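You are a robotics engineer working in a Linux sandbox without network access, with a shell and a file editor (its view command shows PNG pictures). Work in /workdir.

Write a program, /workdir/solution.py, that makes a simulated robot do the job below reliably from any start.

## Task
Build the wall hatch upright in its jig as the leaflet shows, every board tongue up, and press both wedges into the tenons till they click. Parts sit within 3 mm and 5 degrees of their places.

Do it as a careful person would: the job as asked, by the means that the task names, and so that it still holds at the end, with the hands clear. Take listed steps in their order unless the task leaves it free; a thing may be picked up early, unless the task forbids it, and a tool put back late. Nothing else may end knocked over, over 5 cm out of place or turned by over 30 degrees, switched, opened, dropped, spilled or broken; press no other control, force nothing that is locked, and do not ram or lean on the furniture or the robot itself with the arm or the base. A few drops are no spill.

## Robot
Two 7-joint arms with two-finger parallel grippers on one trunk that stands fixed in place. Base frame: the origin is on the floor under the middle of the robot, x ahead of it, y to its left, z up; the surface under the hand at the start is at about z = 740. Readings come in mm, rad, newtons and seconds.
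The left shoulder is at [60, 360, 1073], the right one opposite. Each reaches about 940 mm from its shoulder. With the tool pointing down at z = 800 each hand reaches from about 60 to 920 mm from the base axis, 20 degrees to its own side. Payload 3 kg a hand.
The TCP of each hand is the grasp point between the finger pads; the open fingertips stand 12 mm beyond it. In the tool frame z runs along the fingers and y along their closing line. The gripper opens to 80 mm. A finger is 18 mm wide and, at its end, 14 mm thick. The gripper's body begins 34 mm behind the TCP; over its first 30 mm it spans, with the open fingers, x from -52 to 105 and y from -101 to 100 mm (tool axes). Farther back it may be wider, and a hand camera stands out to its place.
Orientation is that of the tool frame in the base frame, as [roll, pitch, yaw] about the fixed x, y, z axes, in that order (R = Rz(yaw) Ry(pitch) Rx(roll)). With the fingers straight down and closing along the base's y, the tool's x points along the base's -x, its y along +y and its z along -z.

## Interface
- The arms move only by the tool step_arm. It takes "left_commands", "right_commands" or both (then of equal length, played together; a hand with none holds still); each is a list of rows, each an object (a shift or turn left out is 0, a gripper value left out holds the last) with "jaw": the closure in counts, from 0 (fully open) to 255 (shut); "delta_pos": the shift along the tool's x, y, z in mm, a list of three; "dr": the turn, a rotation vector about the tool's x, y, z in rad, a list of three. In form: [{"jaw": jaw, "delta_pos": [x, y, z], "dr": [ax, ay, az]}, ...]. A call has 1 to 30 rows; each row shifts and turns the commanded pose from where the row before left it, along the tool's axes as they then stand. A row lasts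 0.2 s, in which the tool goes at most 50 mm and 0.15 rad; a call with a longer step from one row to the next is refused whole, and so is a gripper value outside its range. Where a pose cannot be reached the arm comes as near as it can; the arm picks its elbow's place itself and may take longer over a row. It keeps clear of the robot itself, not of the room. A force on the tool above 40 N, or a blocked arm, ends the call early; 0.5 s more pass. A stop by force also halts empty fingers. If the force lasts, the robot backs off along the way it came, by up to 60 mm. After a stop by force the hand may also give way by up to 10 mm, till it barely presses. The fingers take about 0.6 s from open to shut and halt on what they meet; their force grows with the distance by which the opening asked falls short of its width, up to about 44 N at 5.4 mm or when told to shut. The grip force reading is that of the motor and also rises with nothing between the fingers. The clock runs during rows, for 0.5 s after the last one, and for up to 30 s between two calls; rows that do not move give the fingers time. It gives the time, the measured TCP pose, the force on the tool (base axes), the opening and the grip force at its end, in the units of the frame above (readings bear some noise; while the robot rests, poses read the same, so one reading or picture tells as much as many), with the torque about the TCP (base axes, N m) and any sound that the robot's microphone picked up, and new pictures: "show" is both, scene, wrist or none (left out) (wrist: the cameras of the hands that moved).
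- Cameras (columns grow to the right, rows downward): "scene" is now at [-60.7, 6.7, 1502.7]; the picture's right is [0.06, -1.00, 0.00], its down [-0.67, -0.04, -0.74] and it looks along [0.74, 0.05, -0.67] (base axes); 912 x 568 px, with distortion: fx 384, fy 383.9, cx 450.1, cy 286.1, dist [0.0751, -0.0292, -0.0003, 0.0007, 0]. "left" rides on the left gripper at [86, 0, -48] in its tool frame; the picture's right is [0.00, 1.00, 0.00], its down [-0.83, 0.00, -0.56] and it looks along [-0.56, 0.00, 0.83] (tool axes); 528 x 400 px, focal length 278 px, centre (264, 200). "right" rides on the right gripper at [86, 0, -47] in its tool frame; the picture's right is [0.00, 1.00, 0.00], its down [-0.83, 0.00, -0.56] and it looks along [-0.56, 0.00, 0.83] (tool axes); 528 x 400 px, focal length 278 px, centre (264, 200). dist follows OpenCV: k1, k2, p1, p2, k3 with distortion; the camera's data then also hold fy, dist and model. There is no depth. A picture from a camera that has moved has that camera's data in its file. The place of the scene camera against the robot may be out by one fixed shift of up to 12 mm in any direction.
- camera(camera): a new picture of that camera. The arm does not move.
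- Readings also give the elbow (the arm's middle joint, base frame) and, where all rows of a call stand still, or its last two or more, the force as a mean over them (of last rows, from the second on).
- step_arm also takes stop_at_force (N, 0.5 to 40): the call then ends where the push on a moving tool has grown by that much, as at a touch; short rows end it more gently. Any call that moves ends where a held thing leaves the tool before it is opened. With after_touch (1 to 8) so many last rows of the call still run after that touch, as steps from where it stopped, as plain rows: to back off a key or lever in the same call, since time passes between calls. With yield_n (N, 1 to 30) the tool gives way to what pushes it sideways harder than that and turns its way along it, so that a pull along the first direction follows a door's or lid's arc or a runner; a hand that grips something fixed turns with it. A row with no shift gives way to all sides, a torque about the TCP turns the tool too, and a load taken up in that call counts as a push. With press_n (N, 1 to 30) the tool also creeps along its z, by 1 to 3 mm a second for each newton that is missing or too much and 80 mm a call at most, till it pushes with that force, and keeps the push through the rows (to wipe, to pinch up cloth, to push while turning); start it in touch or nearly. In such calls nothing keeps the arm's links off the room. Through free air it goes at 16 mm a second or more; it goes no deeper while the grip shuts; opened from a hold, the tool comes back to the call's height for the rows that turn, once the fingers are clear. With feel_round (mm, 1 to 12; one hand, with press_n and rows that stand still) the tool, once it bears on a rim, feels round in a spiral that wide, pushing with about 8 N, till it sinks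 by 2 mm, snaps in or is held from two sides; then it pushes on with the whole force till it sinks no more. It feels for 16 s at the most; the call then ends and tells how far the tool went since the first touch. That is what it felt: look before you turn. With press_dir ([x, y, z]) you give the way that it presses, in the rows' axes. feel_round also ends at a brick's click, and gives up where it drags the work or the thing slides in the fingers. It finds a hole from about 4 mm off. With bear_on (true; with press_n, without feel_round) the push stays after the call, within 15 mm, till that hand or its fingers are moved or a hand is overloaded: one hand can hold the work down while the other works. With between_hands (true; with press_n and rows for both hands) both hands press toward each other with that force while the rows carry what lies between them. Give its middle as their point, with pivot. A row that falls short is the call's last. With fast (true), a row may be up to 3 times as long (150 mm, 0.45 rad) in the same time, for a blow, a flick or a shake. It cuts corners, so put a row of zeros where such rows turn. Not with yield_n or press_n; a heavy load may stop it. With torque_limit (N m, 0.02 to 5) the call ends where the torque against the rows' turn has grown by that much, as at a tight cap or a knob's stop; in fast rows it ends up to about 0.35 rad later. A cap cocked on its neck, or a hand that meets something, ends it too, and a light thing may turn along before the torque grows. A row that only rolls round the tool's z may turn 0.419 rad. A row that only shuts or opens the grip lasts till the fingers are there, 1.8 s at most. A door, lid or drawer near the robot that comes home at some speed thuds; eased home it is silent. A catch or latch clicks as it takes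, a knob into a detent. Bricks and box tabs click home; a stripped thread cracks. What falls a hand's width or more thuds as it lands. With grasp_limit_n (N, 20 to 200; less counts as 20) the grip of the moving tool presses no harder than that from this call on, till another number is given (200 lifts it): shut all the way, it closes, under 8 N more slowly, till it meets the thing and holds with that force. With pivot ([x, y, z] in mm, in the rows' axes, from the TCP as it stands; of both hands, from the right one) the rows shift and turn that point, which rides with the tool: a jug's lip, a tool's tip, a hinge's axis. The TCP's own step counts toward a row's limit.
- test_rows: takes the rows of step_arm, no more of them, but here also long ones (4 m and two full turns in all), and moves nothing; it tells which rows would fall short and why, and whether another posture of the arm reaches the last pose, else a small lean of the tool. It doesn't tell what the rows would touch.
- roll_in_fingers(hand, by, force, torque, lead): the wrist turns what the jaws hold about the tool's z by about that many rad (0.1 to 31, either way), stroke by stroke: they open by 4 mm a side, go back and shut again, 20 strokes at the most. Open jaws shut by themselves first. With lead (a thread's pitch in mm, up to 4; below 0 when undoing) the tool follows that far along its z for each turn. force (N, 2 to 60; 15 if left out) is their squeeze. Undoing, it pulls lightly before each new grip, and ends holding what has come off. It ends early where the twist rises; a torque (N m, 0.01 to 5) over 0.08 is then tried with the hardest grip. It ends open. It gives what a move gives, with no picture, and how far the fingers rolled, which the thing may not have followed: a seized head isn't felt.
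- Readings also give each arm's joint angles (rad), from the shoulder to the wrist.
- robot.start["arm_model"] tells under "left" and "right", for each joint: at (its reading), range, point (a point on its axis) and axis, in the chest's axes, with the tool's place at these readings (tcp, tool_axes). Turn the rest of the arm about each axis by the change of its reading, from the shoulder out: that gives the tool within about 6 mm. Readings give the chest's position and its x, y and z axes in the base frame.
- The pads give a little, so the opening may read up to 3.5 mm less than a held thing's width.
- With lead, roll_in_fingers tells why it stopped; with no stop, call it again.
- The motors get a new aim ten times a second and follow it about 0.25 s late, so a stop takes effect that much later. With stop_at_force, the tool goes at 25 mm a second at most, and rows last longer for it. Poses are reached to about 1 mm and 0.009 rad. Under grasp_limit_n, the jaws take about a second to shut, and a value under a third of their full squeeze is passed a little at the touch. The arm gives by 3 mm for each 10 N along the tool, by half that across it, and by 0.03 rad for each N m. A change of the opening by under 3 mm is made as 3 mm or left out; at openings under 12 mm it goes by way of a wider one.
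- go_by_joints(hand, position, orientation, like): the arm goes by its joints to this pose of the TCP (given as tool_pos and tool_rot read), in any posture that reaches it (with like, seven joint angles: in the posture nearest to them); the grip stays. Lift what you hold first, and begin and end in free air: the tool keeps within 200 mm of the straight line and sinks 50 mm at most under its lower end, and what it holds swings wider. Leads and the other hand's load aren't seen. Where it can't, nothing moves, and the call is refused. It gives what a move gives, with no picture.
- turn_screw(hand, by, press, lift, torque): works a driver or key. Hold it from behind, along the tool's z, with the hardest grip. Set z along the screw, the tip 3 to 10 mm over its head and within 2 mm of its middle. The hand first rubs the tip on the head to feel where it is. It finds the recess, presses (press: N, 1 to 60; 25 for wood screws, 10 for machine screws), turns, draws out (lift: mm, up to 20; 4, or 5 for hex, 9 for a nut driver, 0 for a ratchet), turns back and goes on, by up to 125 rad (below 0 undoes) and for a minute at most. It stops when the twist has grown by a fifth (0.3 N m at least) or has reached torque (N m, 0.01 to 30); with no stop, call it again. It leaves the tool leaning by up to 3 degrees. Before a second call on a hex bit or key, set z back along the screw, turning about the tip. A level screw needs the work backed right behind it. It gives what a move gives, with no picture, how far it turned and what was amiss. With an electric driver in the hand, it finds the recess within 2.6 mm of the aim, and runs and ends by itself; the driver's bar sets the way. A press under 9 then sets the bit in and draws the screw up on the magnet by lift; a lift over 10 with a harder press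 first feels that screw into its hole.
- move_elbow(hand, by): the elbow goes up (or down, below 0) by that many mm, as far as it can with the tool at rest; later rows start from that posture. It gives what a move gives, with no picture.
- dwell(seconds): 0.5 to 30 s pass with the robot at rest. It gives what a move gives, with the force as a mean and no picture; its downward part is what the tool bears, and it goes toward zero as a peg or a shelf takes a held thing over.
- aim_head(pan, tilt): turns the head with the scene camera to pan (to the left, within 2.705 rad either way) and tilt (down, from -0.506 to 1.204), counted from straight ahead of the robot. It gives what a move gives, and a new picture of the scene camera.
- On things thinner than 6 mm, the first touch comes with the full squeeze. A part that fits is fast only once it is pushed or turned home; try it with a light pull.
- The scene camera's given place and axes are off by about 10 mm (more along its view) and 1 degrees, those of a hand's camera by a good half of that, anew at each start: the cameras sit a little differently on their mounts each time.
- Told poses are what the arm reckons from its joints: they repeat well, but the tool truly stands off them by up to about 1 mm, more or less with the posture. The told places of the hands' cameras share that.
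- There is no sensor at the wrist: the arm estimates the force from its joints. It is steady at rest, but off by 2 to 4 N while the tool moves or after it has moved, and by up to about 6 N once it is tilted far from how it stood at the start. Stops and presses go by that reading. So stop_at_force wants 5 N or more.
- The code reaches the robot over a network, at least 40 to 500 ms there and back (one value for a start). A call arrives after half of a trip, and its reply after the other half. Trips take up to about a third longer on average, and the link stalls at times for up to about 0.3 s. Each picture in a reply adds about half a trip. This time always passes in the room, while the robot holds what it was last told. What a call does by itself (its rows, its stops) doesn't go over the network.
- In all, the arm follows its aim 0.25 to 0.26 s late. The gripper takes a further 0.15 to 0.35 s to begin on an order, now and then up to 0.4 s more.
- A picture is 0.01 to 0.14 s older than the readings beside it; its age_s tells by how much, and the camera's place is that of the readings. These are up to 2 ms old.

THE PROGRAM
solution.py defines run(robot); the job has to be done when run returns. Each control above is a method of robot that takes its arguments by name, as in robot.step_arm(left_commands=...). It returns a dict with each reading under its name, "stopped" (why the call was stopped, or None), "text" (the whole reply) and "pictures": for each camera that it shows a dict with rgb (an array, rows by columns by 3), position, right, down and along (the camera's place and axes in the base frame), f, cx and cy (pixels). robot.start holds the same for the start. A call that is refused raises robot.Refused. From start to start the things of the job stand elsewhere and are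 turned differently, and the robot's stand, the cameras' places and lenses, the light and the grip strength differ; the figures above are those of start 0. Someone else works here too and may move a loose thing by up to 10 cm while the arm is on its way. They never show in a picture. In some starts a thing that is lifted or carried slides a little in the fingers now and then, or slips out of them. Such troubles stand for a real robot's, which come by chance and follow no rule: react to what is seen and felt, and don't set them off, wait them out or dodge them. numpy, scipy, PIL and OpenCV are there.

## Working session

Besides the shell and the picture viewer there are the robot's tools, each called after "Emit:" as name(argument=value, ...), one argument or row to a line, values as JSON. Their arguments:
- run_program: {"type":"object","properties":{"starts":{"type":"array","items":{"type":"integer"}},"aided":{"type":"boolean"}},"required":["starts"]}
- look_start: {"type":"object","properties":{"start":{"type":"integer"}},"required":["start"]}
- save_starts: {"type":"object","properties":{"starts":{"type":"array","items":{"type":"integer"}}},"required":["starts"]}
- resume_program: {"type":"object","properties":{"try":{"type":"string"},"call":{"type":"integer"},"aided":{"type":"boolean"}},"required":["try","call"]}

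Start 0 reads:
clock: 0.0
left_tool_pos: [587.6, 239.1, 1046.1]
left_tool_rot: [-3.142, 0.0, 3.14]
left_wrist_force: [0.0, 0.0, 0.0]
left_torque: [0.0, 0.0, 0.0]
left_width: 80.0
left_finger_force: 0.2
left_joint angles: [0.143, 0.005, 0.082, 2.128, 0.0, 1.009, 0.225]
left_elbow: [142.0, 340.9, 1388.0]
right_tool_pos: [569.5, -308.0, 990.6]
right_tool_rot: [3.141, 0.001, -3.141]
right_wrist_force: [0.0, 0.0, 0.0]
right_torque: [0.0, 0.0, 0.0]
right_width: 80.0
right_finger_force: 0.0
right_joint angles: [0.094, -0.003, 0.009, 2.297, 0.0, 0.848, 0.101]
right_elbow: [140.9, -352.1, 1389.1]
chest position: [-0.0, -0.2, 1073.1]
chest axes: [[1.0, -0.0004, 0.0], [0.0004, 1.0, 0.0], [0.0, 0.0, 1.0]]
head pan, tilt: [0.065, 0.738]
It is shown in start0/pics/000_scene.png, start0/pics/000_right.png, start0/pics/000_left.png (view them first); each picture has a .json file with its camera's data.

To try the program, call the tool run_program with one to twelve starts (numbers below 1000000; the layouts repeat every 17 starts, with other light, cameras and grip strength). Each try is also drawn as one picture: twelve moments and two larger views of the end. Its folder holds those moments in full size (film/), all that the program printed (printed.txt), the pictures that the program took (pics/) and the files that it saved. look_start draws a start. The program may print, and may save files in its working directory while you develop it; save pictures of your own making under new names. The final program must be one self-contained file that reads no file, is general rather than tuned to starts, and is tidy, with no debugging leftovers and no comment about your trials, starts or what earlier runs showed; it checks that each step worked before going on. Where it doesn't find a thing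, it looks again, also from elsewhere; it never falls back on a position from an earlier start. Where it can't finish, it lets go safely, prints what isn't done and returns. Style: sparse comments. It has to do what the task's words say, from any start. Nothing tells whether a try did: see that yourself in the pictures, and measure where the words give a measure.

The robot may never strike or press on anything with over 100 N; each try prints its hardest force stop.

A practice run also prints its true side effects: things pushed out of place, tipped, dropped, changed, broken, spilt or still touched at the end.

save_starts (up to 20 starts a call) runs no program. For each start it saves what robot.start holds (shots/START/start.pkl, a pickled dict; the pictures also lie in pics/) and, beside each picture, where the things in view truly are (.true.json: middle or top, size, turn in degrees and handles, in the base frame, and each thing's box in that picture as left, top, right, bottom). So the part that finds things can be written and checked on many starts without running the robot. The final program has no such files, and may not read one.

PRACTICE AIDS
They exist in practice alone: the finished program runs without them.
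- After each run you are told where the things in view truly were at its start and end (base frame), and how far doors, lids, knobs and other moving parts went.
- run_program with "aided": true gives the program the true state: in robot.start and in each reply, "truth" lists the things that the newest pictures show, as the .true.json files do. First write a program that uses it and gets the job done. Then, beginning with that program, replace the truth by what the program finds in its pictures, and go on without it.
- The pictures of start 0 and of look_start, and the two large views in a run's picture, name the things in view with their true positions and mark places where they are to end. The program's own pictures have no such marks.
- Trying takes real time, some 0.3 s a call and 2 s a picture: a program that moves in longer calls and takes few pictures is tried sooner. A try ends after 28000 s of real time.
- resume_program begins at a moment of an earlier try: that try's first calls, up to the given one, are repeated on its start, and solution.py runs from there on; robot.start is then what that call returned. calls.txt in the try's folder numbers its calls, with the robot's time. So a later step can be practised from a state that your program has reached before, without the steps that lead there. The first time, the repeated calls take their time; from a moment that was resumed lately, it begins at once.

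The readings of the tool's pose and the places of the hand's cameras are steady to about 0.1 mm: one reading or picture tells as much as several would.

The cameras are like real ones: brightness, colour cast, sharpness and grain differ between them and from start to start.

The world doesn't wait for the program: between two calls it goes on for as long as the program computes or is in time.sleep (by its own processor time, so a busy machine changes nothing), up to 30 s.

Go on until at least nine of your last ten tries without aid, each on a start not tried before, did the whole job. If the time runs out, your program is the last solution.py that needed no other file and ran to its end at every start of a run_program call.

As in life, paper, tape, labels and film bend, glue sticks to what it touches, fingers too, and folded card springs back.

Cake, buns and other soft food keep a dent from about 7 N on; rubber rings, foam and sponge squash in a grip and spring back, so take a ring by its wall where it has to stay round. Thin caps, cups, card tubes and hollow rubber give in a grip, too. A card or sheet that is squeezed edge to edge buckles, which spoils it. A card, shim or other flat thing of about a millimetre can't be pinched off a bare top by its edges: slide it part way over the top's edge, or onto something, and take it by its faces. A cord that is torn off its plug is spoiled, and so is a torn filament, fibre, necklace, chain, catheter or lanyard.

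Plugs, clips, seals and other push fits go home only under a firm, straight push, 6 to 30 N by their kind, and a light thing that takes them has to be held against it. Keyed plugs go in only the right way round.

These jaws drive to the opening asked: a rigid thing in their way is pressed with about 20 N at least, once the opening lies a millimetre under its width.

```bash
cd /workdir; ls -laR . | head -50; cat start0/pics/*.json
```

```text
.:
total 16
drwxr-xr-x  4 agent agent 4096 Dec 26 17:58 .
drwxr-xr-x 22 root  root  4096 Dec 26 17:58 ..
drwxr-xr-x  2 agent agent 4096 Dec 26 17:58 pics
drwxr-xr-x  3 agent agent 4096 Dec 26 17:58 start0

./pics:
total 8
drwxr-xr-x 2 agent agent 4096 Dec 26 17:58 .
drwxr-xr-x 4 agent agent 4096 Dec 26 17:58 ..

./start0:
total 12
drwxr-xr-x 3 agent agent 4096 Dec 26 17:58 .
drwxr-xr-x 4 agent agent 4096 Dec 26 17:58 ..
drwxr-xr-x 2 agent agent 4096 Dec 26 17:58 pics

./start0/pics:
total 1220
drwxr-xr-x 2 agent agent   4096 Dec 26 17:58 .
drwxr-xr-x 3 agent agent   4096 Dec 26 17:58 ..
-rw-r--r-- 1 agent agent    194 Jan  1  1970 000_left.json
-rw-r--r-- 1 agent agent 324217 Jan  1  1970 000_left.png
-rw-r--r-- 1 agent agent    193 Jan  1  1970 000_right.json
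-rw-r--r-- 1 agent agent 269406 Jan  1  1970 000_right.png
-rw-r--r-- 1 agent agent    272 Jan  1  1970 000_scene.json
-rw-r--r-- 1 agent agent 627456 Jan  1  1970 000_scene.png
{"position": [501.8, 238.6, 1093.6], "right": [0.0014, 1.0, -0.001], "down": [0.8274, -0.0006, 0.5615], "along": [0.5615, -0.0015, -0.8274], "f": 277.9, "cx": 264.0, "cy": 200.0, "age_s": 0.127}{"position": [484.5, -307.5, 1038.0], "right": [-0.0002, 1.0, -0.001], "down": [0.826, 0.0007, 0.5637], "along": [0.5637, -0.0008, -0.826], "f": 277.9, "cx": 264.0, "cy": 200.0, "age_s": 0.136}{"position": [-60.7, 6.7, 1502.7], "right": [0.0638, -0.998, 0.0], "down": [-0.6714, -0.0429, -0.7398], "along": [0.7383, 0.0472, -0.6728], "f": 384.0, "cx": 450.1, "cy": 286.1, "fy": 383.9, "dist": [0.0751, -0.0292, -0.0003, 0.0007, 0], "model": "radial", "age_s": 0.123}
```

View /workdir/start0/pics/000_scene.png

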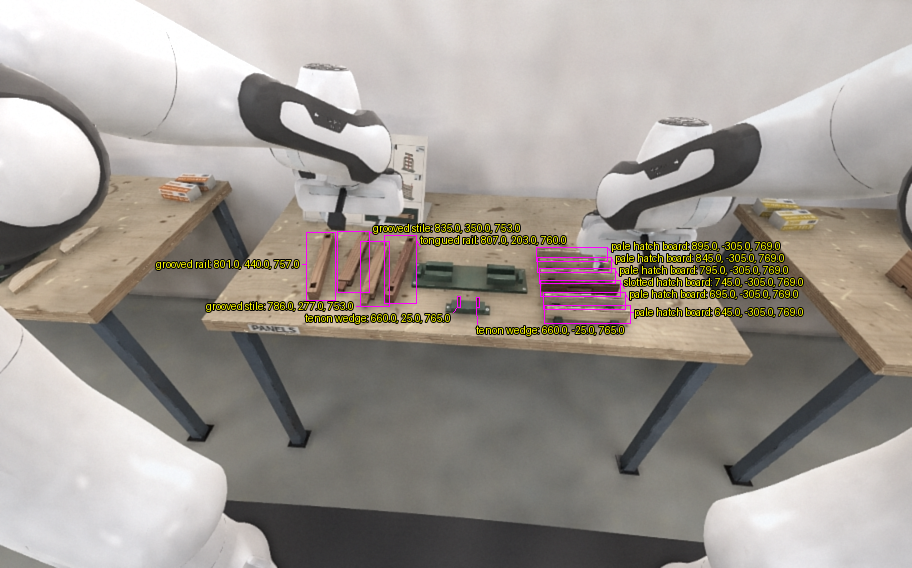

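View /workdir/start0/pics/000_left.png

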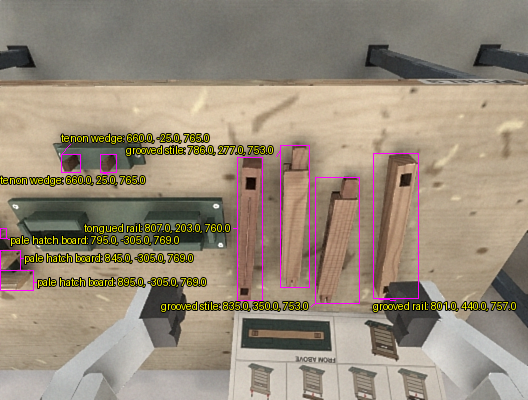

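View /workdir/start0/pics/000_right.png

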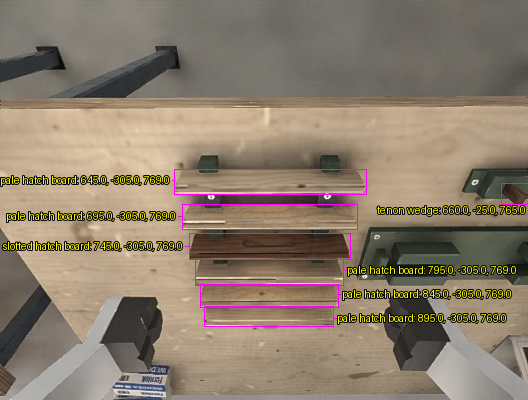

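Emit:
save_starts(
  starts=[0,1,2,3,4,5,6,7,8,9,10,11,12,13,14,15,16],
)

```text
shots/0: start.pkl, pics/000_scene.true.json, pics/000_right.true.json, pics/000_left.true.json
shots/1: start.pkl, pics/000_scene.true.json, pics/000_right.true.json, pics/000_left.true.json
shots/2: start.pkl, pics/000_scene.true.json, pics/000_right.true.json, pics/000_left.true.json
shots/3: start.pkl, pics/000_scene.true.json, pics/000_right.true.json, pics/000_left.true.json
shots/4: start.pkl, pics/000_scene.true.json, pics/000_right.true.json, pics/000_left.true.json
shots/5: start.pkl, pics/000_scene.true.json, pics/000_right.true.json, pics/000_left.true.json
shots/6: start.pkl, pics/000_scene.true.json, pics/000_right.true.json, pics/000_left.true.json
shots/7: start.pkl, pics/000_scene.true.json, pics/000_right.true.json, pics/000_left.true.json
shots/8: start.pkl, pics/000_scene.true.json, pics/000_right.true.json, pics/000_left.true.json
shots/9: start.pkl, pics/000_scene.true.json, pics/000_right.true.json, pics/000_left.true.json
shots/10: start.pkl, pics/000_scene.true.json, pics/000_right.true.json, pics/000_left.true.json
shots/11: start.pkl, pics/000_scene.true.json, pics/000_right.true.json, pics/000_left.true.json
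shots/12: start.pkl, pics/000_scene.true.json, pics/000_right.true.json, pics/000_left.true.json
shots/13: start.pkl, pics/000_scene.true.json, pics/000_right.true.json, pics/000_left.true.json
shots/14: start.pkl, pics/000_scene.true.json, pics/000_right.true.json, pics/000_left.true.json
shots/15: start.pkl, pics/000_scene.true.json, pics/000_right.true.json, pics/000_left.true.json
shots/16: start.pkl, pics/000_scene.true.json, pics/000_right.true.json, pics/000_left.true.json
```

Emit:
look_start(
  start=1,
)

```text
clock: 0.0
left_tool_pos: [481.1, 223.1, 1038.8]
left_tool_rot: [-3.141, -0.002, 3.142]
left_wrist_force: [0.0, 0.0, 0.0]
left_torque: [0.0, 0.0, 0.0]
left_width: 79.9
left_finger_force: 0.0
left_joint angles: [0.152, -0.279, 0.157, 2.459, 0.052, 0.96, 0.272]
left_elbow: [50.1, 349.0, 1399.0]
right_tool_pos: [649.5, -252.4, 1055.1]
right_tool_rot: [-3.141, 0.0, 3.14]
right_wrist_force: [0.0, 0.0, 0.0]
right_torque: [0.0, 0.0, 0.0]
right_width: 79.9
right_finger_force: 0.0
right_joint angles: [0.098, 0.168, 0.087, 1.895, -0.017, 1.079, 0.192]
right_elbow: [191.9, -340.0, 1370.9]
chest position: [-0.0, 0.1, 1072.9]
chest axes: [[1.0, -0.0004, 0.0], [0.0004, 1.0, 0.0], [0.0, 0.0, 1.0]]
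head pan, tilt: [0.017, 0.752]
pictures: runs/002_start1/pics/000_scene.png, runs/002_start1/pics/000_right.png, runs/002_start1/pics/000_left.png
```

```bash
cd /workdir; ls shots/0 shots/0/pics; cat shots/0/pics/000_scene.true.json; echo; python3 -c "
import pickle
d=pickle.load(open('shots/0/start.pkl','rb'))
for k,v in d.items():
    if k=='pictures':
        for c,p in v.items(): print(c,{a:(b if a!='rgb' else b.shape) for a,b in p.items()})
    else: print(k,v)
"; nproc; free -g; python3 -c "import cv2,scipy,numpy;print(cv2.__version__,scipy.__version__,numpy.__version__)"; pip list 2>/dev/null
```

```text
shots/0:
pics
start.pkl

shots/0/pics:
000_left.json
000_left.png
000_left.true.json
000_right.json
000_right.png
000_right.true.json
000_scene.json
000_scene.png
000_scene.true.json
{"time_s": 0.0, "things": [{"name": "tongued rail", "centre": [807.0, 203.0, 760.0], "size": [280.0, 26.0, 40.0], "yaw": -5.0, "tilt": 0, "foot_top_z": [740.0, 779.0], "box": [384, 235, 416, 303]}, {"name": "grooved rail", "centre": [801.0, 440.0, 757.0], "size": [280.0, 26.0, 34.0], "yaw": 8.0, "tilt": 0, "foot_top_z": [740.0, 774.0], "box": [306, 232, 335, 300]}, {"name": "grooved stile", "centre": [786.0, 277.0, 753.0], "size": [34.0, 26.0, 281.0], "yaw": -89.0, "tilt": 90, "foot_top_z": [740.0, 766.0], "box": [360, 241, 389, 306]}, {"name": "grooved stile", "centre": [835.0, 350.0, 753.0], "size": [34.0, 26.0, 281.0], "yaw": -91.0, "tilt": 90, "foot_top_z": [740.0, 766.0], "box": [337, 231, 369, 292]}, {"name": "pale hatch board", "centre": [645.0, -305.0, 769.0], "size": [204.0, 12.0, 42.0], "yaw": -90.0, "tilt": 0, "foot_top_z": [748.0, 789.0], "box": [544, 305, 630, 323]}, {"name": "pale hatch board", "centre": [695.0, -305.0, 769.0], "size": [204.0, 12.0, 42.0], "yaw": -90.0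, "tilt": 0, "foot_top_z": [748.0, 789.0], "box": [543, 292, 625, 309]}, {"name": "pale hatch board", "centre": [795.0, -305.0, 769.0], "size": [204.0, 12.0, 42.0], "yaw": -90.0, "tilt": 0, "foot_top_z": [748.0, 789.0], "box": [539, 268, 615, 283]}, {"name": "pale hatch board", "centre": [845.0, -305.0, 769.0], "size": [204.0, 12.0, 42.0], "yaw": -90.0, "tilt": 0, "foot_top_z": [748.0, 789.0], "box": [537, 257, 611, 272]}, {"name": "slotted hatch board", "centre": [745.0, -305.0, 769.0], "size": [204.0, 12.0, 42.0], "yaw": -90.0, "tilt": 0, "foot_top_z": [748.0, 789.0], "box": [540, 280, 620, 296]}, {"name": "pale hatch board", "centre": [895.0, -305.0, 769.0], "size": [204.0, 12.0, 42.0], "yaw": -90.0, "tilt": 0, "foot_top_z": [748.0, 789.0], "box": [536, 247, 607, 261]}, {"name": "tenon wedge", "centre": [660.0, 25.0, 765.0], "size": [8.0, 13.0, 38.0], "yaw": -90.0, "tilt": 0, "foot_top_z": [746.0, 784.0], "box": [457, 296, 460, 307]}, {"name": "tenon wedge", "centre": [660.0, -25.0, 765.0], "size": [8.0, 13.0, 38.0], "yaw": -90.0, "tilt": 0, "foot_top_z": [746.0, 784.0], "box": [476, 297, 479, 307]}]}
stopped None
text clock: 0.0
left_tool_pos: [587.6, 239.1, 1046.1]
left_tool_rot: [-3.142, 0.0, 3.14]
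left_wrist_force: [0.0, 0.0, 0.0]
left_torque: [0.0, 0.0, 0.0]
left_width: 80.0
left_finger_force: 0.2
left_joint angles: [0.143, 0.005, 0.082, 2.128, 0.0, 1.009, 0.225]
left_elbow: [142.0, 340.9, 1388.0]
right_tool_pos: [569.5, -308.0, 990.6]
right_tool_rot: [3.141, 0.001, -3.141]
right_wrist_force: [0.0, 0.0, 0.0]
right_torque: [0.0, 0.0, 0.0]
right_width: 80.0
right_finger_force: 0.0
right_joint angles: [0.094, -0.003, 0.009, 2.297, 0.0, 0.848, 0.101]
right_elbow: [140.9, -352.1, 1389.1]
chest position: [-0.0, -0.2, 1073.1]
chest axes: [[1.0, -0.0004, 0.0], [0.0004, 1.0, 0.0], [0.0, 0.0, 1.0]]
head pan, tilt: [0.065, 0.738]
clock 0.0
left_tool_pos [587.6, 239.1, 1046.1]
left_tool_rot [-3.142, 0.0, 3.14]
left_wrist_force [0.0, 0.0, 0.0]
left_torque [0.0, 0.0, 0.0]
left_width 80.0
left_finger_force 0.2
left_joint angles [0.143, 0.005, 0.082, 2.128, 0.0, 1.009, 0.225]
left_elbow [142.0, 340.9, 1388.0]
right_tool_pos [569.5, -308.0, 990.6]
right_tool_rot [3.141, 0.001, -3.141]
right_wrist_force [0.0, 0.0, 0.0]
right_torque [0.0, 0.0, 0.0]
right_width 80.0
right_finger_force 0.0
right_joint angles [0.094, -0.003, 0.009, 2.297, 0.0, 0.848, 0.101]
right_elbow [140.9, -352.1, 1389.1]
chest position [-0.0, -0.2, 1073.1]
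chest axes [[1.0, -0.0004, 0.0], [0.0004, 1.0, 0.0], [0.0, 0.0, 1.0]]
head pan, tilt [0.065, 0.738]
scene {'position': array([ -60.7,    6.7, 1502.7]), 'right': array([ 0.0638, -0.998 ,  0.    ]), 'down': array([-0.6714, -0.0429, -0.7398]), 'along': array([ 0.7383,  0.0472, -0.6728]), 'f': 384.0, 'cx': 450.1, 'cy': 286.1, 'fy': 383.9, 'dist': array([ 0.0751, -0.0292, -0.0003,  0.0007,  0.    ]), 'model': 'radial', 'age_s': 0.123, 'rgb': (568, 912, 3)}
right {'position': array([ 484.5, -307.5, 1038. ]), 'right': array([-2.e-04,  1.e+00, -1.e-03]), 'down': array([8.260e-01, 7.000e-04, 5.637e-01]), 'along': array([ 5.637e-01, -8.000e-04, -8.260e-01]), 'f': 277.9, 'cx': 264.0, 'cy': 200.0, 'age_s': 0.136, 'rgb': (400, 528, 3)}
left {'position': array([ 501.8,  238.6, 1093.6]), 'right': array([ 0.0014,  1.    , -0.001 ]), 'down': array([ 8.274e-01, -6.000e-04,  5.615e-01]), 'along': array([ 0.5615, -0.0015, -0.8274]), 'f': 277.9, 'cx': 264.0, 'cy': 200.0, 'age_s': 0.127, 'rgb': (400, 528, 3)}
arm_model {'left': {'at': [0.14364, 0.00611, 0.08116, 2.12808, -0.00052, 1.00828, 0.22445], 'range': [[-2.86234, 2.86234], [-1.72788, 1.72788], [-2.86234, 2.86234], [0.10472, 3.03687], [-2.86234, 2.86234], [-0.57596, 3.12414], [-3.64774, 2.07694]], 'point': [[60.0, 360.0, 0.0], [60.0, 360.0, 0.0], [61.9, 359.7, 316.0], [142.3, 341.3, 315.5], [501.8, 259.1, 180.2], [501.8, 259.1, 180.2], [587.4, 239.5, 73.1]], 'axis': [[0.0, 0.0, -1.0], [0.1431, 0.9897, 0.0], [-0.006, 0.0009, -1.0], [0.2229, 0.9748, -0.0005], [-0.8241, 0.1887, 0.534], [0.2232, 0.9748, 0.0], [0.0008, -0.0002, 1.0]], 'slides': [False, False, False, False, False, False, False], 'tcp': [587.4, 239.5, -26.9], 'tool_axes': [[-1.0, 0.0007, 0.0008], [0.0007, 1.0, 0.0002], [-0.0008, 0.0002, -1.0]]}, 'right': {'at': [0.09442, -0.00384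, 0.00785, 2.29616, -0.00017, 0.84736, 0.10158], 'range': [[-2.86234, 2.86234], [-1.72788, 1.72788], [-2.86234, 2.86234], [0.10472, 3.03687], [-2.86234, 2.86234], [-0.57596, 3.12414], [-3.64774, 2.07694]], 'point': [[60.0, -360.0, 0.0], [60.0, -360.0, 0.0], [58.8, -360.1, 316.0], [140.9, -351.7, 316.3], [481.9, -316.7, 124.6], [481.9, -316.7, 124.6], [569.6, -307.7, 17.7]], 'axis': [[0.0, 0.0, 1.0], [-0.0942, 0.9956, 0.0], [-0.0037, -0.0004, 1.0], [-0.102, 0.9948, 0.0], [0.7468, 0.0766, -0.6606], [-0.1021, 0.9948, -0.0001], [0.0017, 0.0001, -1.0]], 'slides': [False, False, False, False, False, False, False], 'tcp': [569.8, -307.7, -82.3], 'tool_axes': [[-1.0, -0.0007, -0.0017], [-0.0007, 1.0, 0.0001], [0.0017, 0.0001, -1.0]]}}
2
               total        used        free      shared  buff/cache   available
Mem:               3           0           3           0           0           3
Swap:              0           0           0
4.12.0 1.16.1 2.3.5
```

View /workdir/runs/002_start1/pics/000_scene.png

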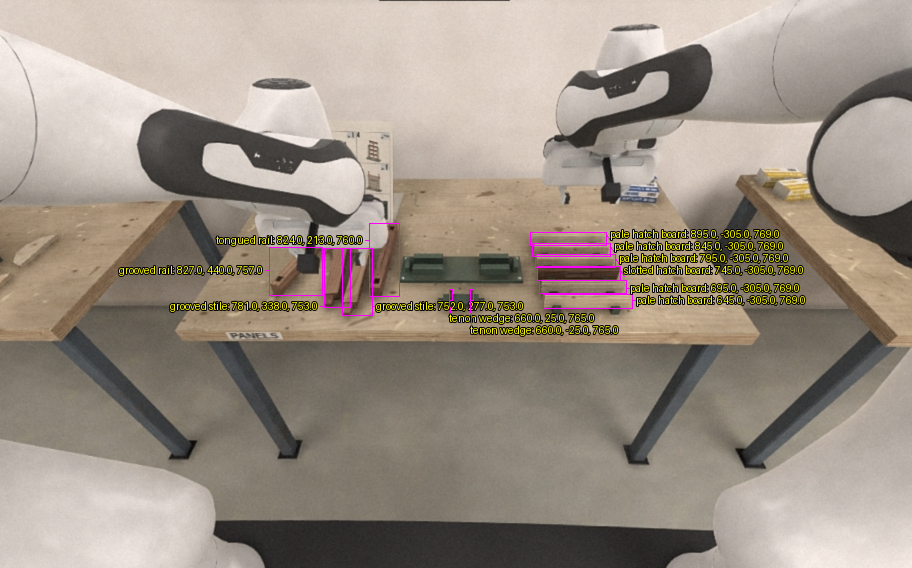

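```bash
cd /workdir; python3 -c "
import json,pickle
for s in range(17):
    d=pickle.load(open(f'shots/{s}/start.pkl','rb'))
    th={}
    for c in ['scene','left','right']:
        for t in json.load(open(f'shots/{s}/pics/000_{c}.true.json'))['things']:
            th[(t['name'],tuple(t['centre']))]=t
    print('== start',s,d['left_tool_pos'],d['right_tool_pos'],d['chest position'],d['chest axes'][0],d['head pan, tilt'])
    for k,t in sorted(th.items()):
        print('  ',t['name'],t['centre'],t['size'],t['yaw'],t['tilt'],t['foot_top_z'], {a:b for a,b in t.items() if a not in ('name','centre','size','yaw','tilt','foot_top_z','box')} or '')
"
```

```text
== start 0 [587.6, 239.1, 1046.1] [569.5, -308.0, 990.6] [-0.0, -0.2, 1073.1] [1.0, -0.0004, 0.0] [0.065, 0.738]
   grooved rail [801.0, 440.0, 757.0] [280.0, 26.0, 34.0] 8.0 0 [740.0, 774.0] 
   grooved stile [786.0, 277.0, 753.0] [34.0, 26.0, 281.0] -89.0 90 [740.0, 766.0] 
   grooved stile [835.0, 350.0, 753.0] [34.0, 26.0, 281.0] -91.0 90 [740.0, 766.0] 
   pale hatch board [645.0, -305.0, 769.0] [204.0, 12.0, 42.0] -90.0 0 [748.0, 789.0] 
   pale hatch board [695.0, -305.0, 769.0] [204.0, 12.0, 42.0] -90.0 0 [748.0, 789.0] 
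   pale hatch board [795.0, -305.0, 769.0] [204.0, 12.0, 42.0] -90.0 0 [748.0, 789.0] 
   pale hatch board [845.0, -305.0, 769.0] [204.0, 12.0, 42.0] -90.0 0 [748.0, 789.0] 
   pale hatch board [895.0, -305.0, 769.0] [204.0, 12.0, 42.0] -90.0 0 [748.0, 789.0] 
   slotted hatch board [745.0, -305.0, 769.0] [204.0, 12.0, 42.0] -90.0 0 [748.0, 789.0] 
   tenon wedge [660.0, -25.0, 765.0] [8.0, 13.0, 38.0] -90.0 0 [746.0, 784.0] 
   tenon wedge [660.0, 25.0, 765.0] [8.0, 13.0, 38.0] -90.0 0 [746.0, 784.0] 
   tongued rail [807.0, 203.0, 760.0] [280.0, 26.0, 40.0] -5.0 0 [740.0, 779.0] 
== start 1 [481.1, 223.1, 1038.8] [649.5, -252.4, 1055.1] [-0.0, 0.1, 1072.9] [1.0, -0.0004, 0.0] [0.017, 0.752]
   grooved rail [827.0, 440.0, 757.0] [280.0, 26.0, 34.0] -16.0 0 [740.0, 774.0] 
   grooved stile [752.0, 277.0, 753.0] [34.0, 26.0, 281.0] -90.0 90 [740.0, 766.0] 
   grooved stile [781.0, 338.0, 753.0] [34.0, 26.0, 281.0] -86.0 90 [740.0, 766.0] 
   pale hatch board [645.0, -305.0, 769.0] [204.0, 12.0, 42.0] -90.0 0 [748.0, 789.0] 
   pale hatch board [695.0, -305.0, 769.0] [204.0, 12.0, 42.0] -90.0 0 [748.0, 789.0] 
   pale hatch board [795.0, -305.0, 769.0] [204.0, 12.0, 42.0] -90.0 0 [748.0, 789.0] 
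   pale hatch board [845.0, -305.0, 769.0] [204.0, 12.0, 42.0] -90.0 0 [748.0, 789.0] 
   pale hatch board [895.0, -305.0, 769.0] [204.0, 12.0, 42.0] -90.0 0 [748.0, 789.0] 
   slotted hatch board [745.0, -305.0, 769.0] [204.0, 12.0, 42.0] -90.0 0 [748.0, 789.0] 
   tenon wedge [660.0, -25.0, 765.0] [8.0, 13.0, 38.0] -90.0 0 [746.0, 784.0] 
   tenon wedge [660.0, 25.0, 765.0] [8.0, 13.0, 38.0] -90.0 0 [746.0, 784.0] 
   tongued rail [824.0, 213.0, 760.0] [280.0, 26.0, 40.0] -3.0 0 [740.0, 779.0] 
== start 2 [613.3, 185.6, 1039.9] [496.5, -208.1, 1058.5] [0.1, 0.2, 1073.0] [1.0, -0.0004, 0.0] [0.042, 0.745]
   grooved rail [812.0, 453.0, 757.0] [280.0, 26.0, 34.0] 14.0 0 [740.0, 774.0] 
   grooved stile [785.0, 274.0, 753.0] [34.0, 26.0, 281.0] -90.0 90 [740.0, 766.0] 
   grooved stile [832.0, 360.0, 753.0] [34.0, 26.0, 281.0] -85.0 90 [740.0, 766.0] 
   pale hatch board [645.0, -305.0, 769.0] [204.0, 12.0, 42.0] -90.0 0 [748.0, 789.0] 
   pale hatch board [695.0, -305.0, 769.0] [204.0, 12.0, 42.0] -90.0 0 [748.0, 789.0] 
   pale hatch board [795.0, -305.0, 769.0] [204.0, 12.0, 42.0] -90.0 0 [748.0, 789.0] 
   pale hatch board [845.0, -305.0, 769.0] [204.0, 12.0, 42.0] -90.0 0 [748.0, 789.0] 
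   pale hatch board [895.0, -305.0, 769.0] [204.0, 12.0, 42.0] -90.0 0 [748.0, 789.0] 
   slotted hatch board [745.0, -305.0, 769.0] [204.0, 12.0, 42.0] -90.0 0 [748.0, 789.0] 
   tenon wedge [660.0, -25.0, 765.0] [8.0, 13.0, 38.0] -90.0 0 [746.0, 784.0] 
   tenon wedge [660.0, 25.0, 765.0] [8.0, 13.0, 38.0] -90.0 0 [746.0, 784.0] 
   tongued rail [792.0, 208.0, 760.0] [280.0, 26.0, 40.0] -3.0 0 [740.0, 779.0] 
== start 3 [534.0, 204.9, 1046.6] [542.2, -251.8, 1053.0] [-0.0, -0.0, 1072.9] [1.0, 0.0, 0.0] [0.112, 0.794]
   grooved rail [752.0, 451.0, 757.0] [280.0, 26.0, 34.0] -10.0 0 [740.0, 774.0] 
   grooved stile [766.0, 364.0, 753.0] [34.0, 26.0, 281.0] -92.0 90 [740.0, 766.0] 
   grooved stile [771.0, 276.0, 753.0] [34.0, 26.0, 281.0] -90.0 90 [740.0, 766.0] 
   pale hatch board [645.0, -305.0, 769.0] [204.0, 12.0, 42.0] -90.0 0 [748.0, 789.0] 
   pale hatch board [695.0, -305.0, 769.0] [204.0, 12.0, 42.0] -90.0 0 [748.0, 789.0] 
   pale hatch board [795.0, -305.0, 769.0] [204.0, 12.0, 42.0] -90.0 0 [748.0, 789.0] 
   pale hatch board [845.0, -305.0, 769.0] [204.0, 12.0, 42.0] -90.0 0 [748.0, 789.0] 
   pale hatch board [895.0, -305.0, 769.0] [204.0, 12.0, 42.0] -90.0 0 [748.0, 789.0] 
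   slotted hatch board [745.0, -305.0, 769.0] [204.0, 12.0, 42.0] -90.0 0 [748.0, 789.0] 
   tenon wedge [660.0, -25.0, 765.0] [8.0, 13.0, 38.0] -90.0 0 [746.0, 784.0] 
   tenon wedge [660.0, 25.0, 765.0] [8.0, 13.0, 38.0] -90.0 0 [746.0, 784.0] 
   tongued rail [733.0, 212.0, 760.0] [280.0, 26.0, 40.0] -4.0 0 [740.0, 779.0] 
== start 4 [621.3, 254.0, 1053.3] [618.0, -323.7, 1050.4] [-0.0, 0.0, 1073.0] [1.0, -0.0004, 0.0] [0.056, 0.766]
   grooved rail [758.0, 421.0, 757.0] [280.0, 26.0, 34.0] 9.0 0 [740.0, 774.0] 
   grooved stile [748.0, 279.0, 753.0] [34.0, 26.0, 281.0] -87.0 90 [740.0, 766.0] 
   grooved stile [778.0, 351.0, 753.0] [34.0, 26.0, 281.0] -90.0 90 [740.0, 766.0] 
   pale hatch board [645.0, -305.0, 769.0] [204.0, 12.0, 42.0] -90.0 0 [748.0, 789.0] 
   pale hatch board [695.0, -305.0, 769.0] [204.0, 12.0, 42.0] -90.0 0 [748.0, 789.0] 
   pale hatch board [795.0, -305.0, 769.0] [204.0, 12.0, 42.0] -90.0 0 [748.0, 789.0] 
   pale hatch board [845.0, -305.0, 769.0] [204.0, 12.0, 42.0] -90.0 0 [748.0, 789.0] 
   pale hatch board [895.0, -305.0, 769.0] [204.0, 12.0, 42.0] -90.0 0 [748.0, 789.0] 
   slotted hatch board [745.0, -305.0, 769.0] [204.0, 12.0, 42.0] -90.0 0 [748.0, 789.0] 
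   tenon wedge [660.0, -25.0, 765.0] [8.0, 13.0, 38.0] -90.0 0 [746.0, 784.0] 
   tenon wedge [660.0, 25.0, 765.0] [8.0, 13.0, 38.0] -90.0 0 [746.0, 784.0] 
   tongued rail [738.0, 192.0, 760.0] [280.0, 26.0, 40.0] 14.0 0 [740.0, 779.0] 
== start 5 [618.7, 304.7, 1080.3] [592.7, -239.3, 1036.4] [0.1, -0.1, 1073.1] [1.0, -0.0004, 0.0] [0.052, 0.745]
   grooved rail [735.0, 427.0, 757.0] [280.0, 26.0, 34.0] 13.0 0 [740.0, 774.0] 
   grooved stile [780.0, 264.0, 753.0] [34.0, 26.0, 281.0] -92.0 90 [740.0, 766.0] 
   grooved stile [781.0, 324.0, 753.0] [34.0, 26.0, 281.0] -91.0 90 [740.0, 766.0] 
   pale hatch board [645.0, -305.0, 769.0] [204.0, 12.0, 42.0] -90.0 0 [748.0, 789.0] 
   pale hatch board [695.0, -305.0, 769.0] [204.0, 12.0, 42.0] -90.0 0 [748.0, 789.0] 
   pale hatch board [795.0, -305.0, 769.0] [204.0, 12.0, 42.0] -90.0 0 [748.0, 789.0] 
   pale hatch board [845.0, -305.0, 769.0] [204.0, 12.0, 42.0] -90.0 0 [748.0, 789.0] 
   pale hatch board [895.0, -305.0, 769.0] [204.0, 12.0, 42.0] -90.0 0 [748.0, 789.0] 
   slotted hatch board [745.0, -305.0, 769.0] [204.0, 12.0, 42.0] -90.0 0 [748.0, 789.0] 
   tenon wedge [660.0, -25.0, 765.0] [8.0, 13.0, 38.0] -90.0 0 [746.0, 784.0] 
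   tenon wedge [660.0, 25.0, 765.0] [8.0, 13.0, 38.0] -90.0 0 [746.0, 784.0] 
   tongued rail [794.0, 198.0, 760.0] [280.0, 26.0, 40.0] 2.0 0 [740.0, 779.0] 
== start 6 [493.1, 149.4, 1091.2] [641.4, -272.0, 1047.1] [0.0, -0.1, 1072.9] [1.0, 0.0, 0.0] [0.019, 0.745]
   grooved rail [787.0, 427.0, 757.0] [280.0, 26.0, 34.0] 8.0 0 [740.0, 774.0] 
   grooved stile [778.0, 282.0, 753.0] [34.0, 26.0, 281.0] -92.0 90 [740.0, 766.0] 
   grooved stile [790.0, 354.0, 753.0] [34.0, 26.0, 281.0] -87.0 90 [740.0, 766.0] 
   pale hatch board [645.0, -305.0, 769.0] [204.0, 12.0, 42.0] -90.0 0 [748.0, 789.0] 
   pale hatch board [695.0, -305.0, 769.0] [204.0, 12.0, 42.0] -90.0 0 [748.0, 789.0] 
   pale hatch board [795.0, -305.0, 769.0] [204.0, 12.0, 42.0] -90.0 0 [748.0, 789.0] 
   pale hatch board [845.0, -305.0, 769.0] [204.0, 12.0, 42.0] -90.0 0 [748.0, 789.0] 
   pale hatch board [895.0, -305.0, 769.0] [204.0, 12.0, 42.0] -90.0 0 [748.0, 789.0] 
   slotted hatch board [745.0, -305.0, 769.0] [204.0, 12.0, 42.0] -90.0 0 [748.0, 789.0] 
   tenon wedge [660.0, -25.0, 765.0] [8.0, 13.0, 38.0] -90.0 0 [746.0, 784.0] 
   tenon wedge [660.0, 25.0, 765.0] [8.0, 13.0, 38.0] -90.0 0 [746.0, 784.0] 
   tongued rail [787.0, 224.0, 760.0] [280.0, 26.0, 40.0] -1.0 0 [740.0, 779.0] 
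== start 7 [617.8, 218.3, 1097.5] [598.8, -288.3, 1005.6] [-0.1, 0.1, 1073.0] [1.0, 0.0, 0.0] [-0.019, 0.73]
   grooved rail [736.0, 415.0, 757.0] [280.0, 26.0, 34.0] 8.0 0 [740.0, 774.0] 
   grooved stile [761.0, 345.0, 753.0] [34.0, 26.0, 281.0] -89.0 90 [740.0, 766.0] 
   grooved stile [822.0, 261.0, 753.0] [34.0, 26.0, 281.0] -95.0 90 [740.0, 766.0] 
   pale hatch board [645.0, -305.0, 769.0] [204.0, 12.0, 42.0] -90.0 0 [748.0, 789.0] 
   pale hatch board [695.0, -305.0, 769.0] [204.0, 12.0, 42.0] -90.0 0 [748.0, 789.0] 
   pale hatch board [795.0, -305.0, 769.0] [204.0, 12.0, 42.0] -90.0 0 [748.0, 789.0] 
   pale hatch board [845.0, -305.0, 769.0] [204.0, 12.0, 42.0] -90.0 0 [748.0, 789.0] 
   pale hatch board [895.0, -305.0, 769.0] [204.0, 12.0, 42.0] -90.0 0 [748.0, 789.0] 
   slotted hatch board [745.0, -305.0, 769.0] [204.0, 12.0, 42.0] -90.0 0 [748.0, 789.0] 
   tenon wedge [660.0, -25.0, 765.0] [8.0, 13.0, 38.0] -90.0 0 [746.0, 784.0] 
   tenon wedge [660.0, 25.0, 765.0] [8.0, 13.0, 38.0] -90.0 0 [746.0, 784.0] 
   tongued rail [742.0, 194.0, 760.0] [280.0, 26.0, 40.0] 1.0 0 [740.0, 779.0] 
== start 8 [565.9, 251.9, 1071.3] [547.3, -247.6, 1016.6] [-0.2, 0.1, 1072.9] [1.0, -0.0004, 0.0] [-0.009, 0.747]
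   grooved rail [809.0, 436.0, 757.0] [280.0, 26.0, 34.0] 7.0 0 [740.0, 774.0] 
   grooved stile [778.0, 352.0, 753.0] [34.0, 26.0, 281.0] -85.0 90 [740.0, 766.0] 
   grooved stile [791.0, 263.0, 753.0] [34.0, 26.0, 281.0] -84.0 90 [740.0, 766.0] 
   pale hatch board [645.0, -305.0, 769.0] [204.0, 12.0, 42.0] -90.0 0 [748.0, 789.0] 
   pale hatch board [695.0, -305.0, 769.0] [204.0, 12.0, 42.0] -90.0 0 [748.0, 789.0] 
   pale hatch board [795.0, -305.0, 769.0] [204.0, 12.0, 42.0] -90.0 0 [748.0, 789.0] 
   pale hatch board [845.0, -305.0, 769.0] [204.0, 12.0, 42.0] -90.0 0 [748.0, 789.0] 
   pale hatch board [895.0, -305.0, 769.0] [204.0, 12.0, 42.0] -90.0 0 [748.0, 789.0] 
   slotted hatch board [745.0, -305.0, 769.0] [204.0, 12.0, 42.0] -90.0 0 [748.0, 789.0] 
   tenon wedge [660.0, -25.0, 765.0] [8.0, 13.0, 38.0] -90.0 0 [746.0, 784.0] 
   tenon wedge [660.0, 25.0, 765.0] [8.0, 13.0, 38.0] -90.0 0 [746.0, 784.0] 
   tongued rail [787.0, 197.0, 760.0] [280.0, 26.0, 40.0] 1.0 0 [740.0, 779.0] 
== start 9 [628.9, 242.2, 1080.0] [363.8, -649.9, 1022.1] [-0.1, 0.0, 1072.9] [1.0, -0.0004, 0.0] [-0.017, 0.737]
   grooved rail [778.0, 432.0, 757.0] [280.0, 26.0, 34.0] 11.0 0 [740.0, 774.0] 
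   grooved stile [757.0, 337.0, 753.0] [34.0, 26.0, 281.0] -89.0 90 [740.0, 766.0] 
   grooved stile [787.0, 281.0, 753.0] [34.0, 26.0, 281.0] -92.0 90 [740.0, 766.0] 
   pale hatch board [645.0, -305.0, 769.0] [204.0, 12.0, 42.0] -90.0 0 [748.0, 789.0] 
   pale hatch board [695.0, -305.0, 769.0] [204.0, 12.0, 42.0] -90.0 0 [748.0, 789.0] 
   pale hatch board [795.0, -305.0, 769.0] [204.0, 12.0, 42.0] -90.0 0 [748.0, 789.0] 
   pale hatch board [845.0, -305.0, 769.0] [204.0, 12.0, 42.0] -90.0 0 [748.0, 789.0] 
   pale hatch board [895.0, -305.0, 769.0] [204.0, 12.0, 42.0] -90.0 0 [748.0, 789.0] 
   slotted hatch board [745.0, -305.0, 769.0] [204.0, 12.0, 42.0] -90.0 0 [748.0, 789.0] 
   tenon wedge [660.0, -25.0, 765.0] [8.0, 13.0, 38.0] -90.0 0 [746.0, 784.0] 
   tenon wedge [660.0, 25.0, 765.0] [8.0, 13.0, 38.0] -90.0 0 [746.0, 784.0] 
   tongued rail [788.0, 226.0, 760.0] [280.0, 26.0, 40.0] -1.0 0 [740.0, 779.0] 
== start 10 [536.1, 199.6, 1060.0] [472.8, -244.0, 1076.4] [0.1, 0.2, 1073.0] [1.0, -0.0004, 0.0] [0.08, 0.749]
   grooved rail [780.0, 441.0, 757.0] [280.0, 26.0, 34.0] -17.0 0 [740.0, 774.0] 
   grooved stile [733.0, 277.0, 753.0] [34.0, 26.0, 281.0] -87.0 90 [740.0, 766.0] 
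   grooved stile [738.0, 346.0, 753.0] [34.0, 26.0, 281.0] -90.0 90 [740.0, 766.0] 
   pale hatch board [645.0, -305.0, 769.0] [204.0, 12.0, 42.0] -90.0 0 [748.0, 789.0] 
   pale hatch board [695.0, -305.0, 769.0] [204.0, 12.0, 42.0] -90.0 0 [748.0, 789.0] 
   pale hatch board [795.0, -305.0, 769.0] [204.0, 12.0, 42.0] -90.0 0 [748.0, 789.0] 
   pale hatch board [845.0, -305.0, 769.0] [204.0, 12.0, 42.0] -90.0 0 [748.0, 789.0] 
   pale hatch board [895.0, -305.0, 769.0] [204.0, 12.0, 42.0] -90.0 0 [748.0, 789.0] 
   slotted hatch board [745.0, -305.0, 769.0] [204.0, 12.0, 42.0] -90.0 0 [748.0, 789.0] 
   tenon wedge [660.0, -25.0, 765.0] [8.0, 13.0, 38.0] -90.0 0 [746.0, 784.0] 
   tenon wedge [660.0, 25.0, 765.0] [8.0, 13.0, 38.0] -90.0 0 [746.0, 784.0] 
   tongued rail [734.0, 207.0, 760.0] [280.0, 26.0, 40.0] 4.0 0 [740.0, 779.0] 
== start 11 [569.1, 276.1, 1038.6] [629.6, -252.9, 1044.1] [0.0, -0.0, 1073.0] [1.0, -0.0004, 0.0] [0.007, 0.738]
   grooved rail [740.0, 424.0, 757.0] [280.0, 26.0, 34.0] -4.0 0 [740.0, 774.0] 
   grooved stile [740.0, 342.0, 753.0] [34.0, 26.0, 281.0] -87.0 90 [740.0, 766.0] 
   grooved stile [760.0, 269.0, 753.0] [34.0, 26.0, 281.0] -94.0 90 [740.0, 766.0] 
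   pale hatch board [645.0, -305.0, 769.0] [204.0, 12.0, 42.0] -90.0 0 [748.0, 789.0] 
   pale hatch board [695.0, -305.0, 769.0] [204.0, 12.0, 42.0] -90.0 0 [748.0, 789.0] 
   pale hatch board [795.0, -305.0, 769.0] [204.0, 12.0, 42.0] -90.0 0 [748.0, 789.0] 
   pale hatch board [845.0, -305.0, 769.0] [204.0, 12.0, 42.0] -90.0 0 [748.0, 789.0] 
   pale hatch board [895.0, -305.0, 769.0] [204.0, 12.0, 42.0] -90.0 0 [748.0, 789.0] 
   slotted hatch board [745.0, -305.0, 769.0] [204.0, 12.0, 42.0] -90.0 0 [748.0, 789.0] 
   tenon wedge [660.0, -25.0, 765.0] [8.0, 13.0, 38.0] -90.0 0 [746.0, 784.0] 
   tenon wedge [660.0, 25.0, 765.0] [8.0, 13.0, 38.0] -90.0 0 [746.0, 784.0] 
   tongued rail [748.0, 196.0, 760.0] [280.0, 26.0, 40.0] -1.0 0 [740.0, 779.0] 
== start 12 [500.2, 205.9, 1059.8] [596.4, -309.4, 1024.5] [-0.1, 0.2, 1073.1] [1.0, -0.0004, 0.0] [0.017, 0.733]
   grooved rail [747.0, 406.0, 757.0] [280.0, 26.0, 34.0] 2.0 0 [740.0, 774.0] 
   grooved stile [756.0, 269.0, 753.0] [34.0, 26.0, 281.0] -93.0 90 [740.0, 766.0] 
   grooved stile [765.0, 334.0, 753.0] [34.0, 26.0, 281.0] -89.0 90 [740.0, 766.0] 
   pale hatch board [645.0, -305.0, 769.0] [204.0, 12.0, 42.0] -90.0 0 [748.0, 789.0] 
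   pale hatch board [695.0, -305.0, 769.0] [204.0, 12.0, 42.0] -90.0 0 [748.0, 789.0] 
   pale hatch board [795.0, -305.0, 769.0] [204.0, 12.0, 42.0] -90.0 0 [748.0, 789.0] 
   pale hatch board [845.0, -305.0, 769.0] [204.0, 12.0, 42.0] -90.0 0 [748.0, 789.0] 
   pale hatch board [895.0, -305.0, 769.0] [204.0, 12.0, 42.0] -90.0 0 [748.0, 789.0] 
   slotted hatch board [745.0, -305.0, 769.0] [204.0, 12.0, 42.0] -90.0 0 [748.0, 789.0] 
   tenon wedge [660.0, -25.0, 765.0] [8.0, 13.0, 38.0] -90.0 0 [746.0, 784.0] 
   tenon wedge [660.0, 25.0, 765.0] [8.0, 13.0, 38.0] -90.0 0 [746.0, 784.0] 
   tongued rail [810.0, 206.0, 760.0] [280.0, 26.0, 40.0] 3.0 0 [740.0, 779.0] 
== start 13 [578.9, 237.1, 1021.2] [509.2, -261.8, 996.7] [-0.1, -0.0, 1073.0] [1.0, 0.0, 0.0] [0.049, 0.749]
   grooved rail [736.0, 433.0, 757.0] [280.0, 26.0, 34.0] -6.0 0 [740.0, 774.0] 
   grooved stile [765.0, 346.0, 753.0] [34.0, 26.0, 281.0] -92.0 90 [740.0, 766.0] 
   grooved stile [784.0, 280.0, 753.0] [34.0, 26.0, 281.0] -91.0 90 [740.0, 766.0] 
   pale hatch board [645.0, -305.0, 769.0] [204.0, 12.0, 42.0] -90.0 0 [748.0, 789.0] 
   pale hatch board [695.0, -305.0, 769.0] [204.0, 12.0, 42.0] -90.0 0 [748.0, 789.0] 
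   pale hatch board [795.0, -305.0, 769.0] [204.0, 12.0, 42.0] -90.0 0 [748.0, 789.0] 
   pale hatch board [845.0, -305.0, 769.0] [204.0, 12.0, 42.0] -90.0 0 [748.0, 789.0] 
   pale hatch board [895.0, -305.0, 769.0] [204.0, 12.0, 42.0] -90.0 0 [748.0, 789.0] 
   slotted hatch board [745.0, -305.0, 769.0] [204.0, 12.0, 42.0] -90.0 0 [748.0, 789.0] 
   tenon wedge [660.0, -25.0, 765.0] [8.0, 13.0, 38.0] -90.0 0 [746.0, 784.0] 
   tenon wedge [660.0, 25.0, 765.0] [8.0, 13.0, 38.0] -90.0 0 [746.0, 784.0] 
   tongued rail [765.0, 216.0, 760.0] [280.0, 26.0, 40.0] 2.0 0 [740.0, 779.0] 
== start 14 [507.3, 239.3, 1025.2] [534.1, -240.0, 1086.2] [-0.2, 0.3, 1073.1] [1.0, -0.0004, 0.0] [0.005, 0.77]
   grooved rail [726.0, 425.0, 757.0] [280.0, 26.0, 34.0] -1.0 0 [740.0, 774.0] 
   grooved stile [766.0, 284.0, 753.0] [34.0, 26.0, 281.0] -88.0 90 [740.0, 766.0] 
   grooved stile [814.0, 367.0, 753.0] [34.0, 26.0, 281.0] -90.0 90 [740.0, 766.0] 
   pale hatch board [645.0, -305.0, 769.0] [204.0, 12.0, 42.0] -90.0 0 [748.0, 789.0] 
   pale hatch board [695.0, -305.0, 769.0] [204.0, 12.0, 42.0] -90.0 0 [748.0, 789.0] 
   pale hatch board [795.0, -305.0, 769.0] [204.0, 12.0, 42.0] -90.0 0 [748.0, 789.0] 
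   pale hatch board [845.0, -305.0, 769.0] [204.0, 12.0, 42.0] -90.0 0 [748.0, 789.0] 
   pale hatch board [895.0, -305.0, 769.0] [204.0, 12.0, 42.0] -90.0 0 [748.0, 789.0] 
   slotted hatch board [745.0, -305.0, 769.0] [204.0, 12.0, 42.0] -90.0 0 [748.0, 789.0] 
   tenon wedge [660.0, -25.0, 765.0] [8.0, 13.0, 38.0] -90.0 0 [746.0, 784.0] 
   tenon wedge [660.0, 25.0, 765.0] [8.0, 13.0, 38.0] -90.0 0 [746.0, 784.0] 
   tongued rail [762.0, 212.0, 760.0] [280.0, 26.0, 40.0] -6.0 0 [740.0, 779.0] 
== start 15 [526.9, 247.1, 1001.0] [655.4, -240.6, 1031.9] [0.1, -0.0, 1073.0] [1.0, -0.0004, 0.0] [0.01, 0.735]
   grooved rail [751.0, 427.0, 757.0] [280.0, 26.0, 34.0] 15.0 0 [740.0, 774.0] 
   grooved stile [764.0, 282.0, 753.0] [34.0, 26.0, 281.0] -90.0 90 [740.0, 766.0] 
   grooved stile [764.0, 345.0, 753.0] [34.0, 26.0, 281.0] -90.0 90 [740.0, 766.0] 
   pale hatch board [645.0, -305.0, 769.0] [204.0, 12.0, 42.0] -90.0 0 [748.0, 789.0] 
   pale hatch board [695.0, -305.0, 769.0] [204.0, 12.0, 42.0] -90.0 0 [748.0, 789.0] 
   pale hatch board [795.0, -305.0, 769.0] [204.0, 12.0, 42.0] -90.0 0 [748.0, 789.0] 
   pale hatch board [845.0, -305.0, 769.0] [204.0, 12.0, 42.0] -90.0 0 [748.0, 789.0] 
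   pale hatch board [895.0, -305.0, 769.0] [204.0, 12.0, 42.0] -90.0 0 [748.0, 789.0] 
   slotted hatch board [745.0, -305.0, 769.0] [204.0, 12.0, 42.0] -90.0 0 [748.0, 789.0] 
   tenon wedge [660.0, -25.0, 765.0] [8.0, 13.0, 38.0] -90.0 0 [746.0, 784.0] 
   tenon wedge [660.0, 25.0, 765.0] [8.0, 13.0, 38.0] -90.0 0 [746.0, 784.0] 
   tongued rail [742.0, 217.0, 760.0] [280.0, 26.0, 40.0] 3.0 0 [740.0, 779.0] 
== start 16 [621.6, 189.0, 1025.8] [603.6, -228.4, 1009.8] [-0.0, 0.1, 1073.0] [1.0, -0.0004, 0.0] [0.028, 0.735]
   grooved rail [773.0, 451.0, 757.0] [280.0, 26.0, 34.0] 9.0 0 [740.0, 774.0] 
   grooved stile [797.0, 353.0, 753.0] [34.0, 26.0, 281.0] -91.0 90 [740.0, 766.0] 
   grooved stile [805.0, 285.0, 753.0] [34.0, 26.0, 281.0] -88.0 90 [740.0, 766.0] 
   pale hatch board [645.0, -305.0, 769.0] [204.0, 12.0, 42.0] -90.0 0 [748.0, 789.0] 
   pale hatch board [695.0, -305.0, 769.0] [204.0, 12.0, 42.0] -90.0 0 [748.0, 789.0] 
   pale hatch board [795.0, -305.0, 769.0] [204.0, 12.0, 42.0] -90.0 0 [748.0, 789.0] 
   pale hatch board [845.0, -305.0, 769.0] [204.0, 12.0, 42.0] -90.0 0 [748.0, 789.0] 
   pale hatch board [895.0, -305.0, 769.0] [204.0, 12.0, 42.0] -90.0 0 [748.0, 789.0] 
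   slotted hatch board [745.0, -305.0, 769.0] [204.0, 12.0, 42.0] -90.0 0 [748.0, 789.0] 
   tenon wedge [660.0, -25.0, 765.0] [8.0, 13.0, 38.0] -90.0 0 [746.0, 784.0] 
   tenon wedge [660.0, 25.0, 765.0] [8.0, 13.0, 38.0] -90.0 0 [746.0, 784.0] 
   tongued rail [814.0, 227.0, 760.0] [280.0, 26.0, 40.0] 0.0 0 [740.0, 779.0] 
```

```bash
cd /workdir; mkdir -p v; python3 -c "
import pickle,numpy as np,cv2
ims=[]
for s in range(17):
    d=pickle.load(open(f'shots/{s}/start.pkl','rb'))
    im=d['pictures']['scene']['rgb'][100:380,200:720]
    im=np.ascontiguousarray(im)
    cv2.putText(im,str(s),(5,25),0,0.9,(255,0,0),2)
    ims.append(im)
ims.append(ims[0]*0)
cv2.imwrite('v/all_scene.png',np.vstack([np.hstack(ims[i*3:i*3+3]) for i in range(6)])[:,:,::-1])
"
```

```text
(no output)
```

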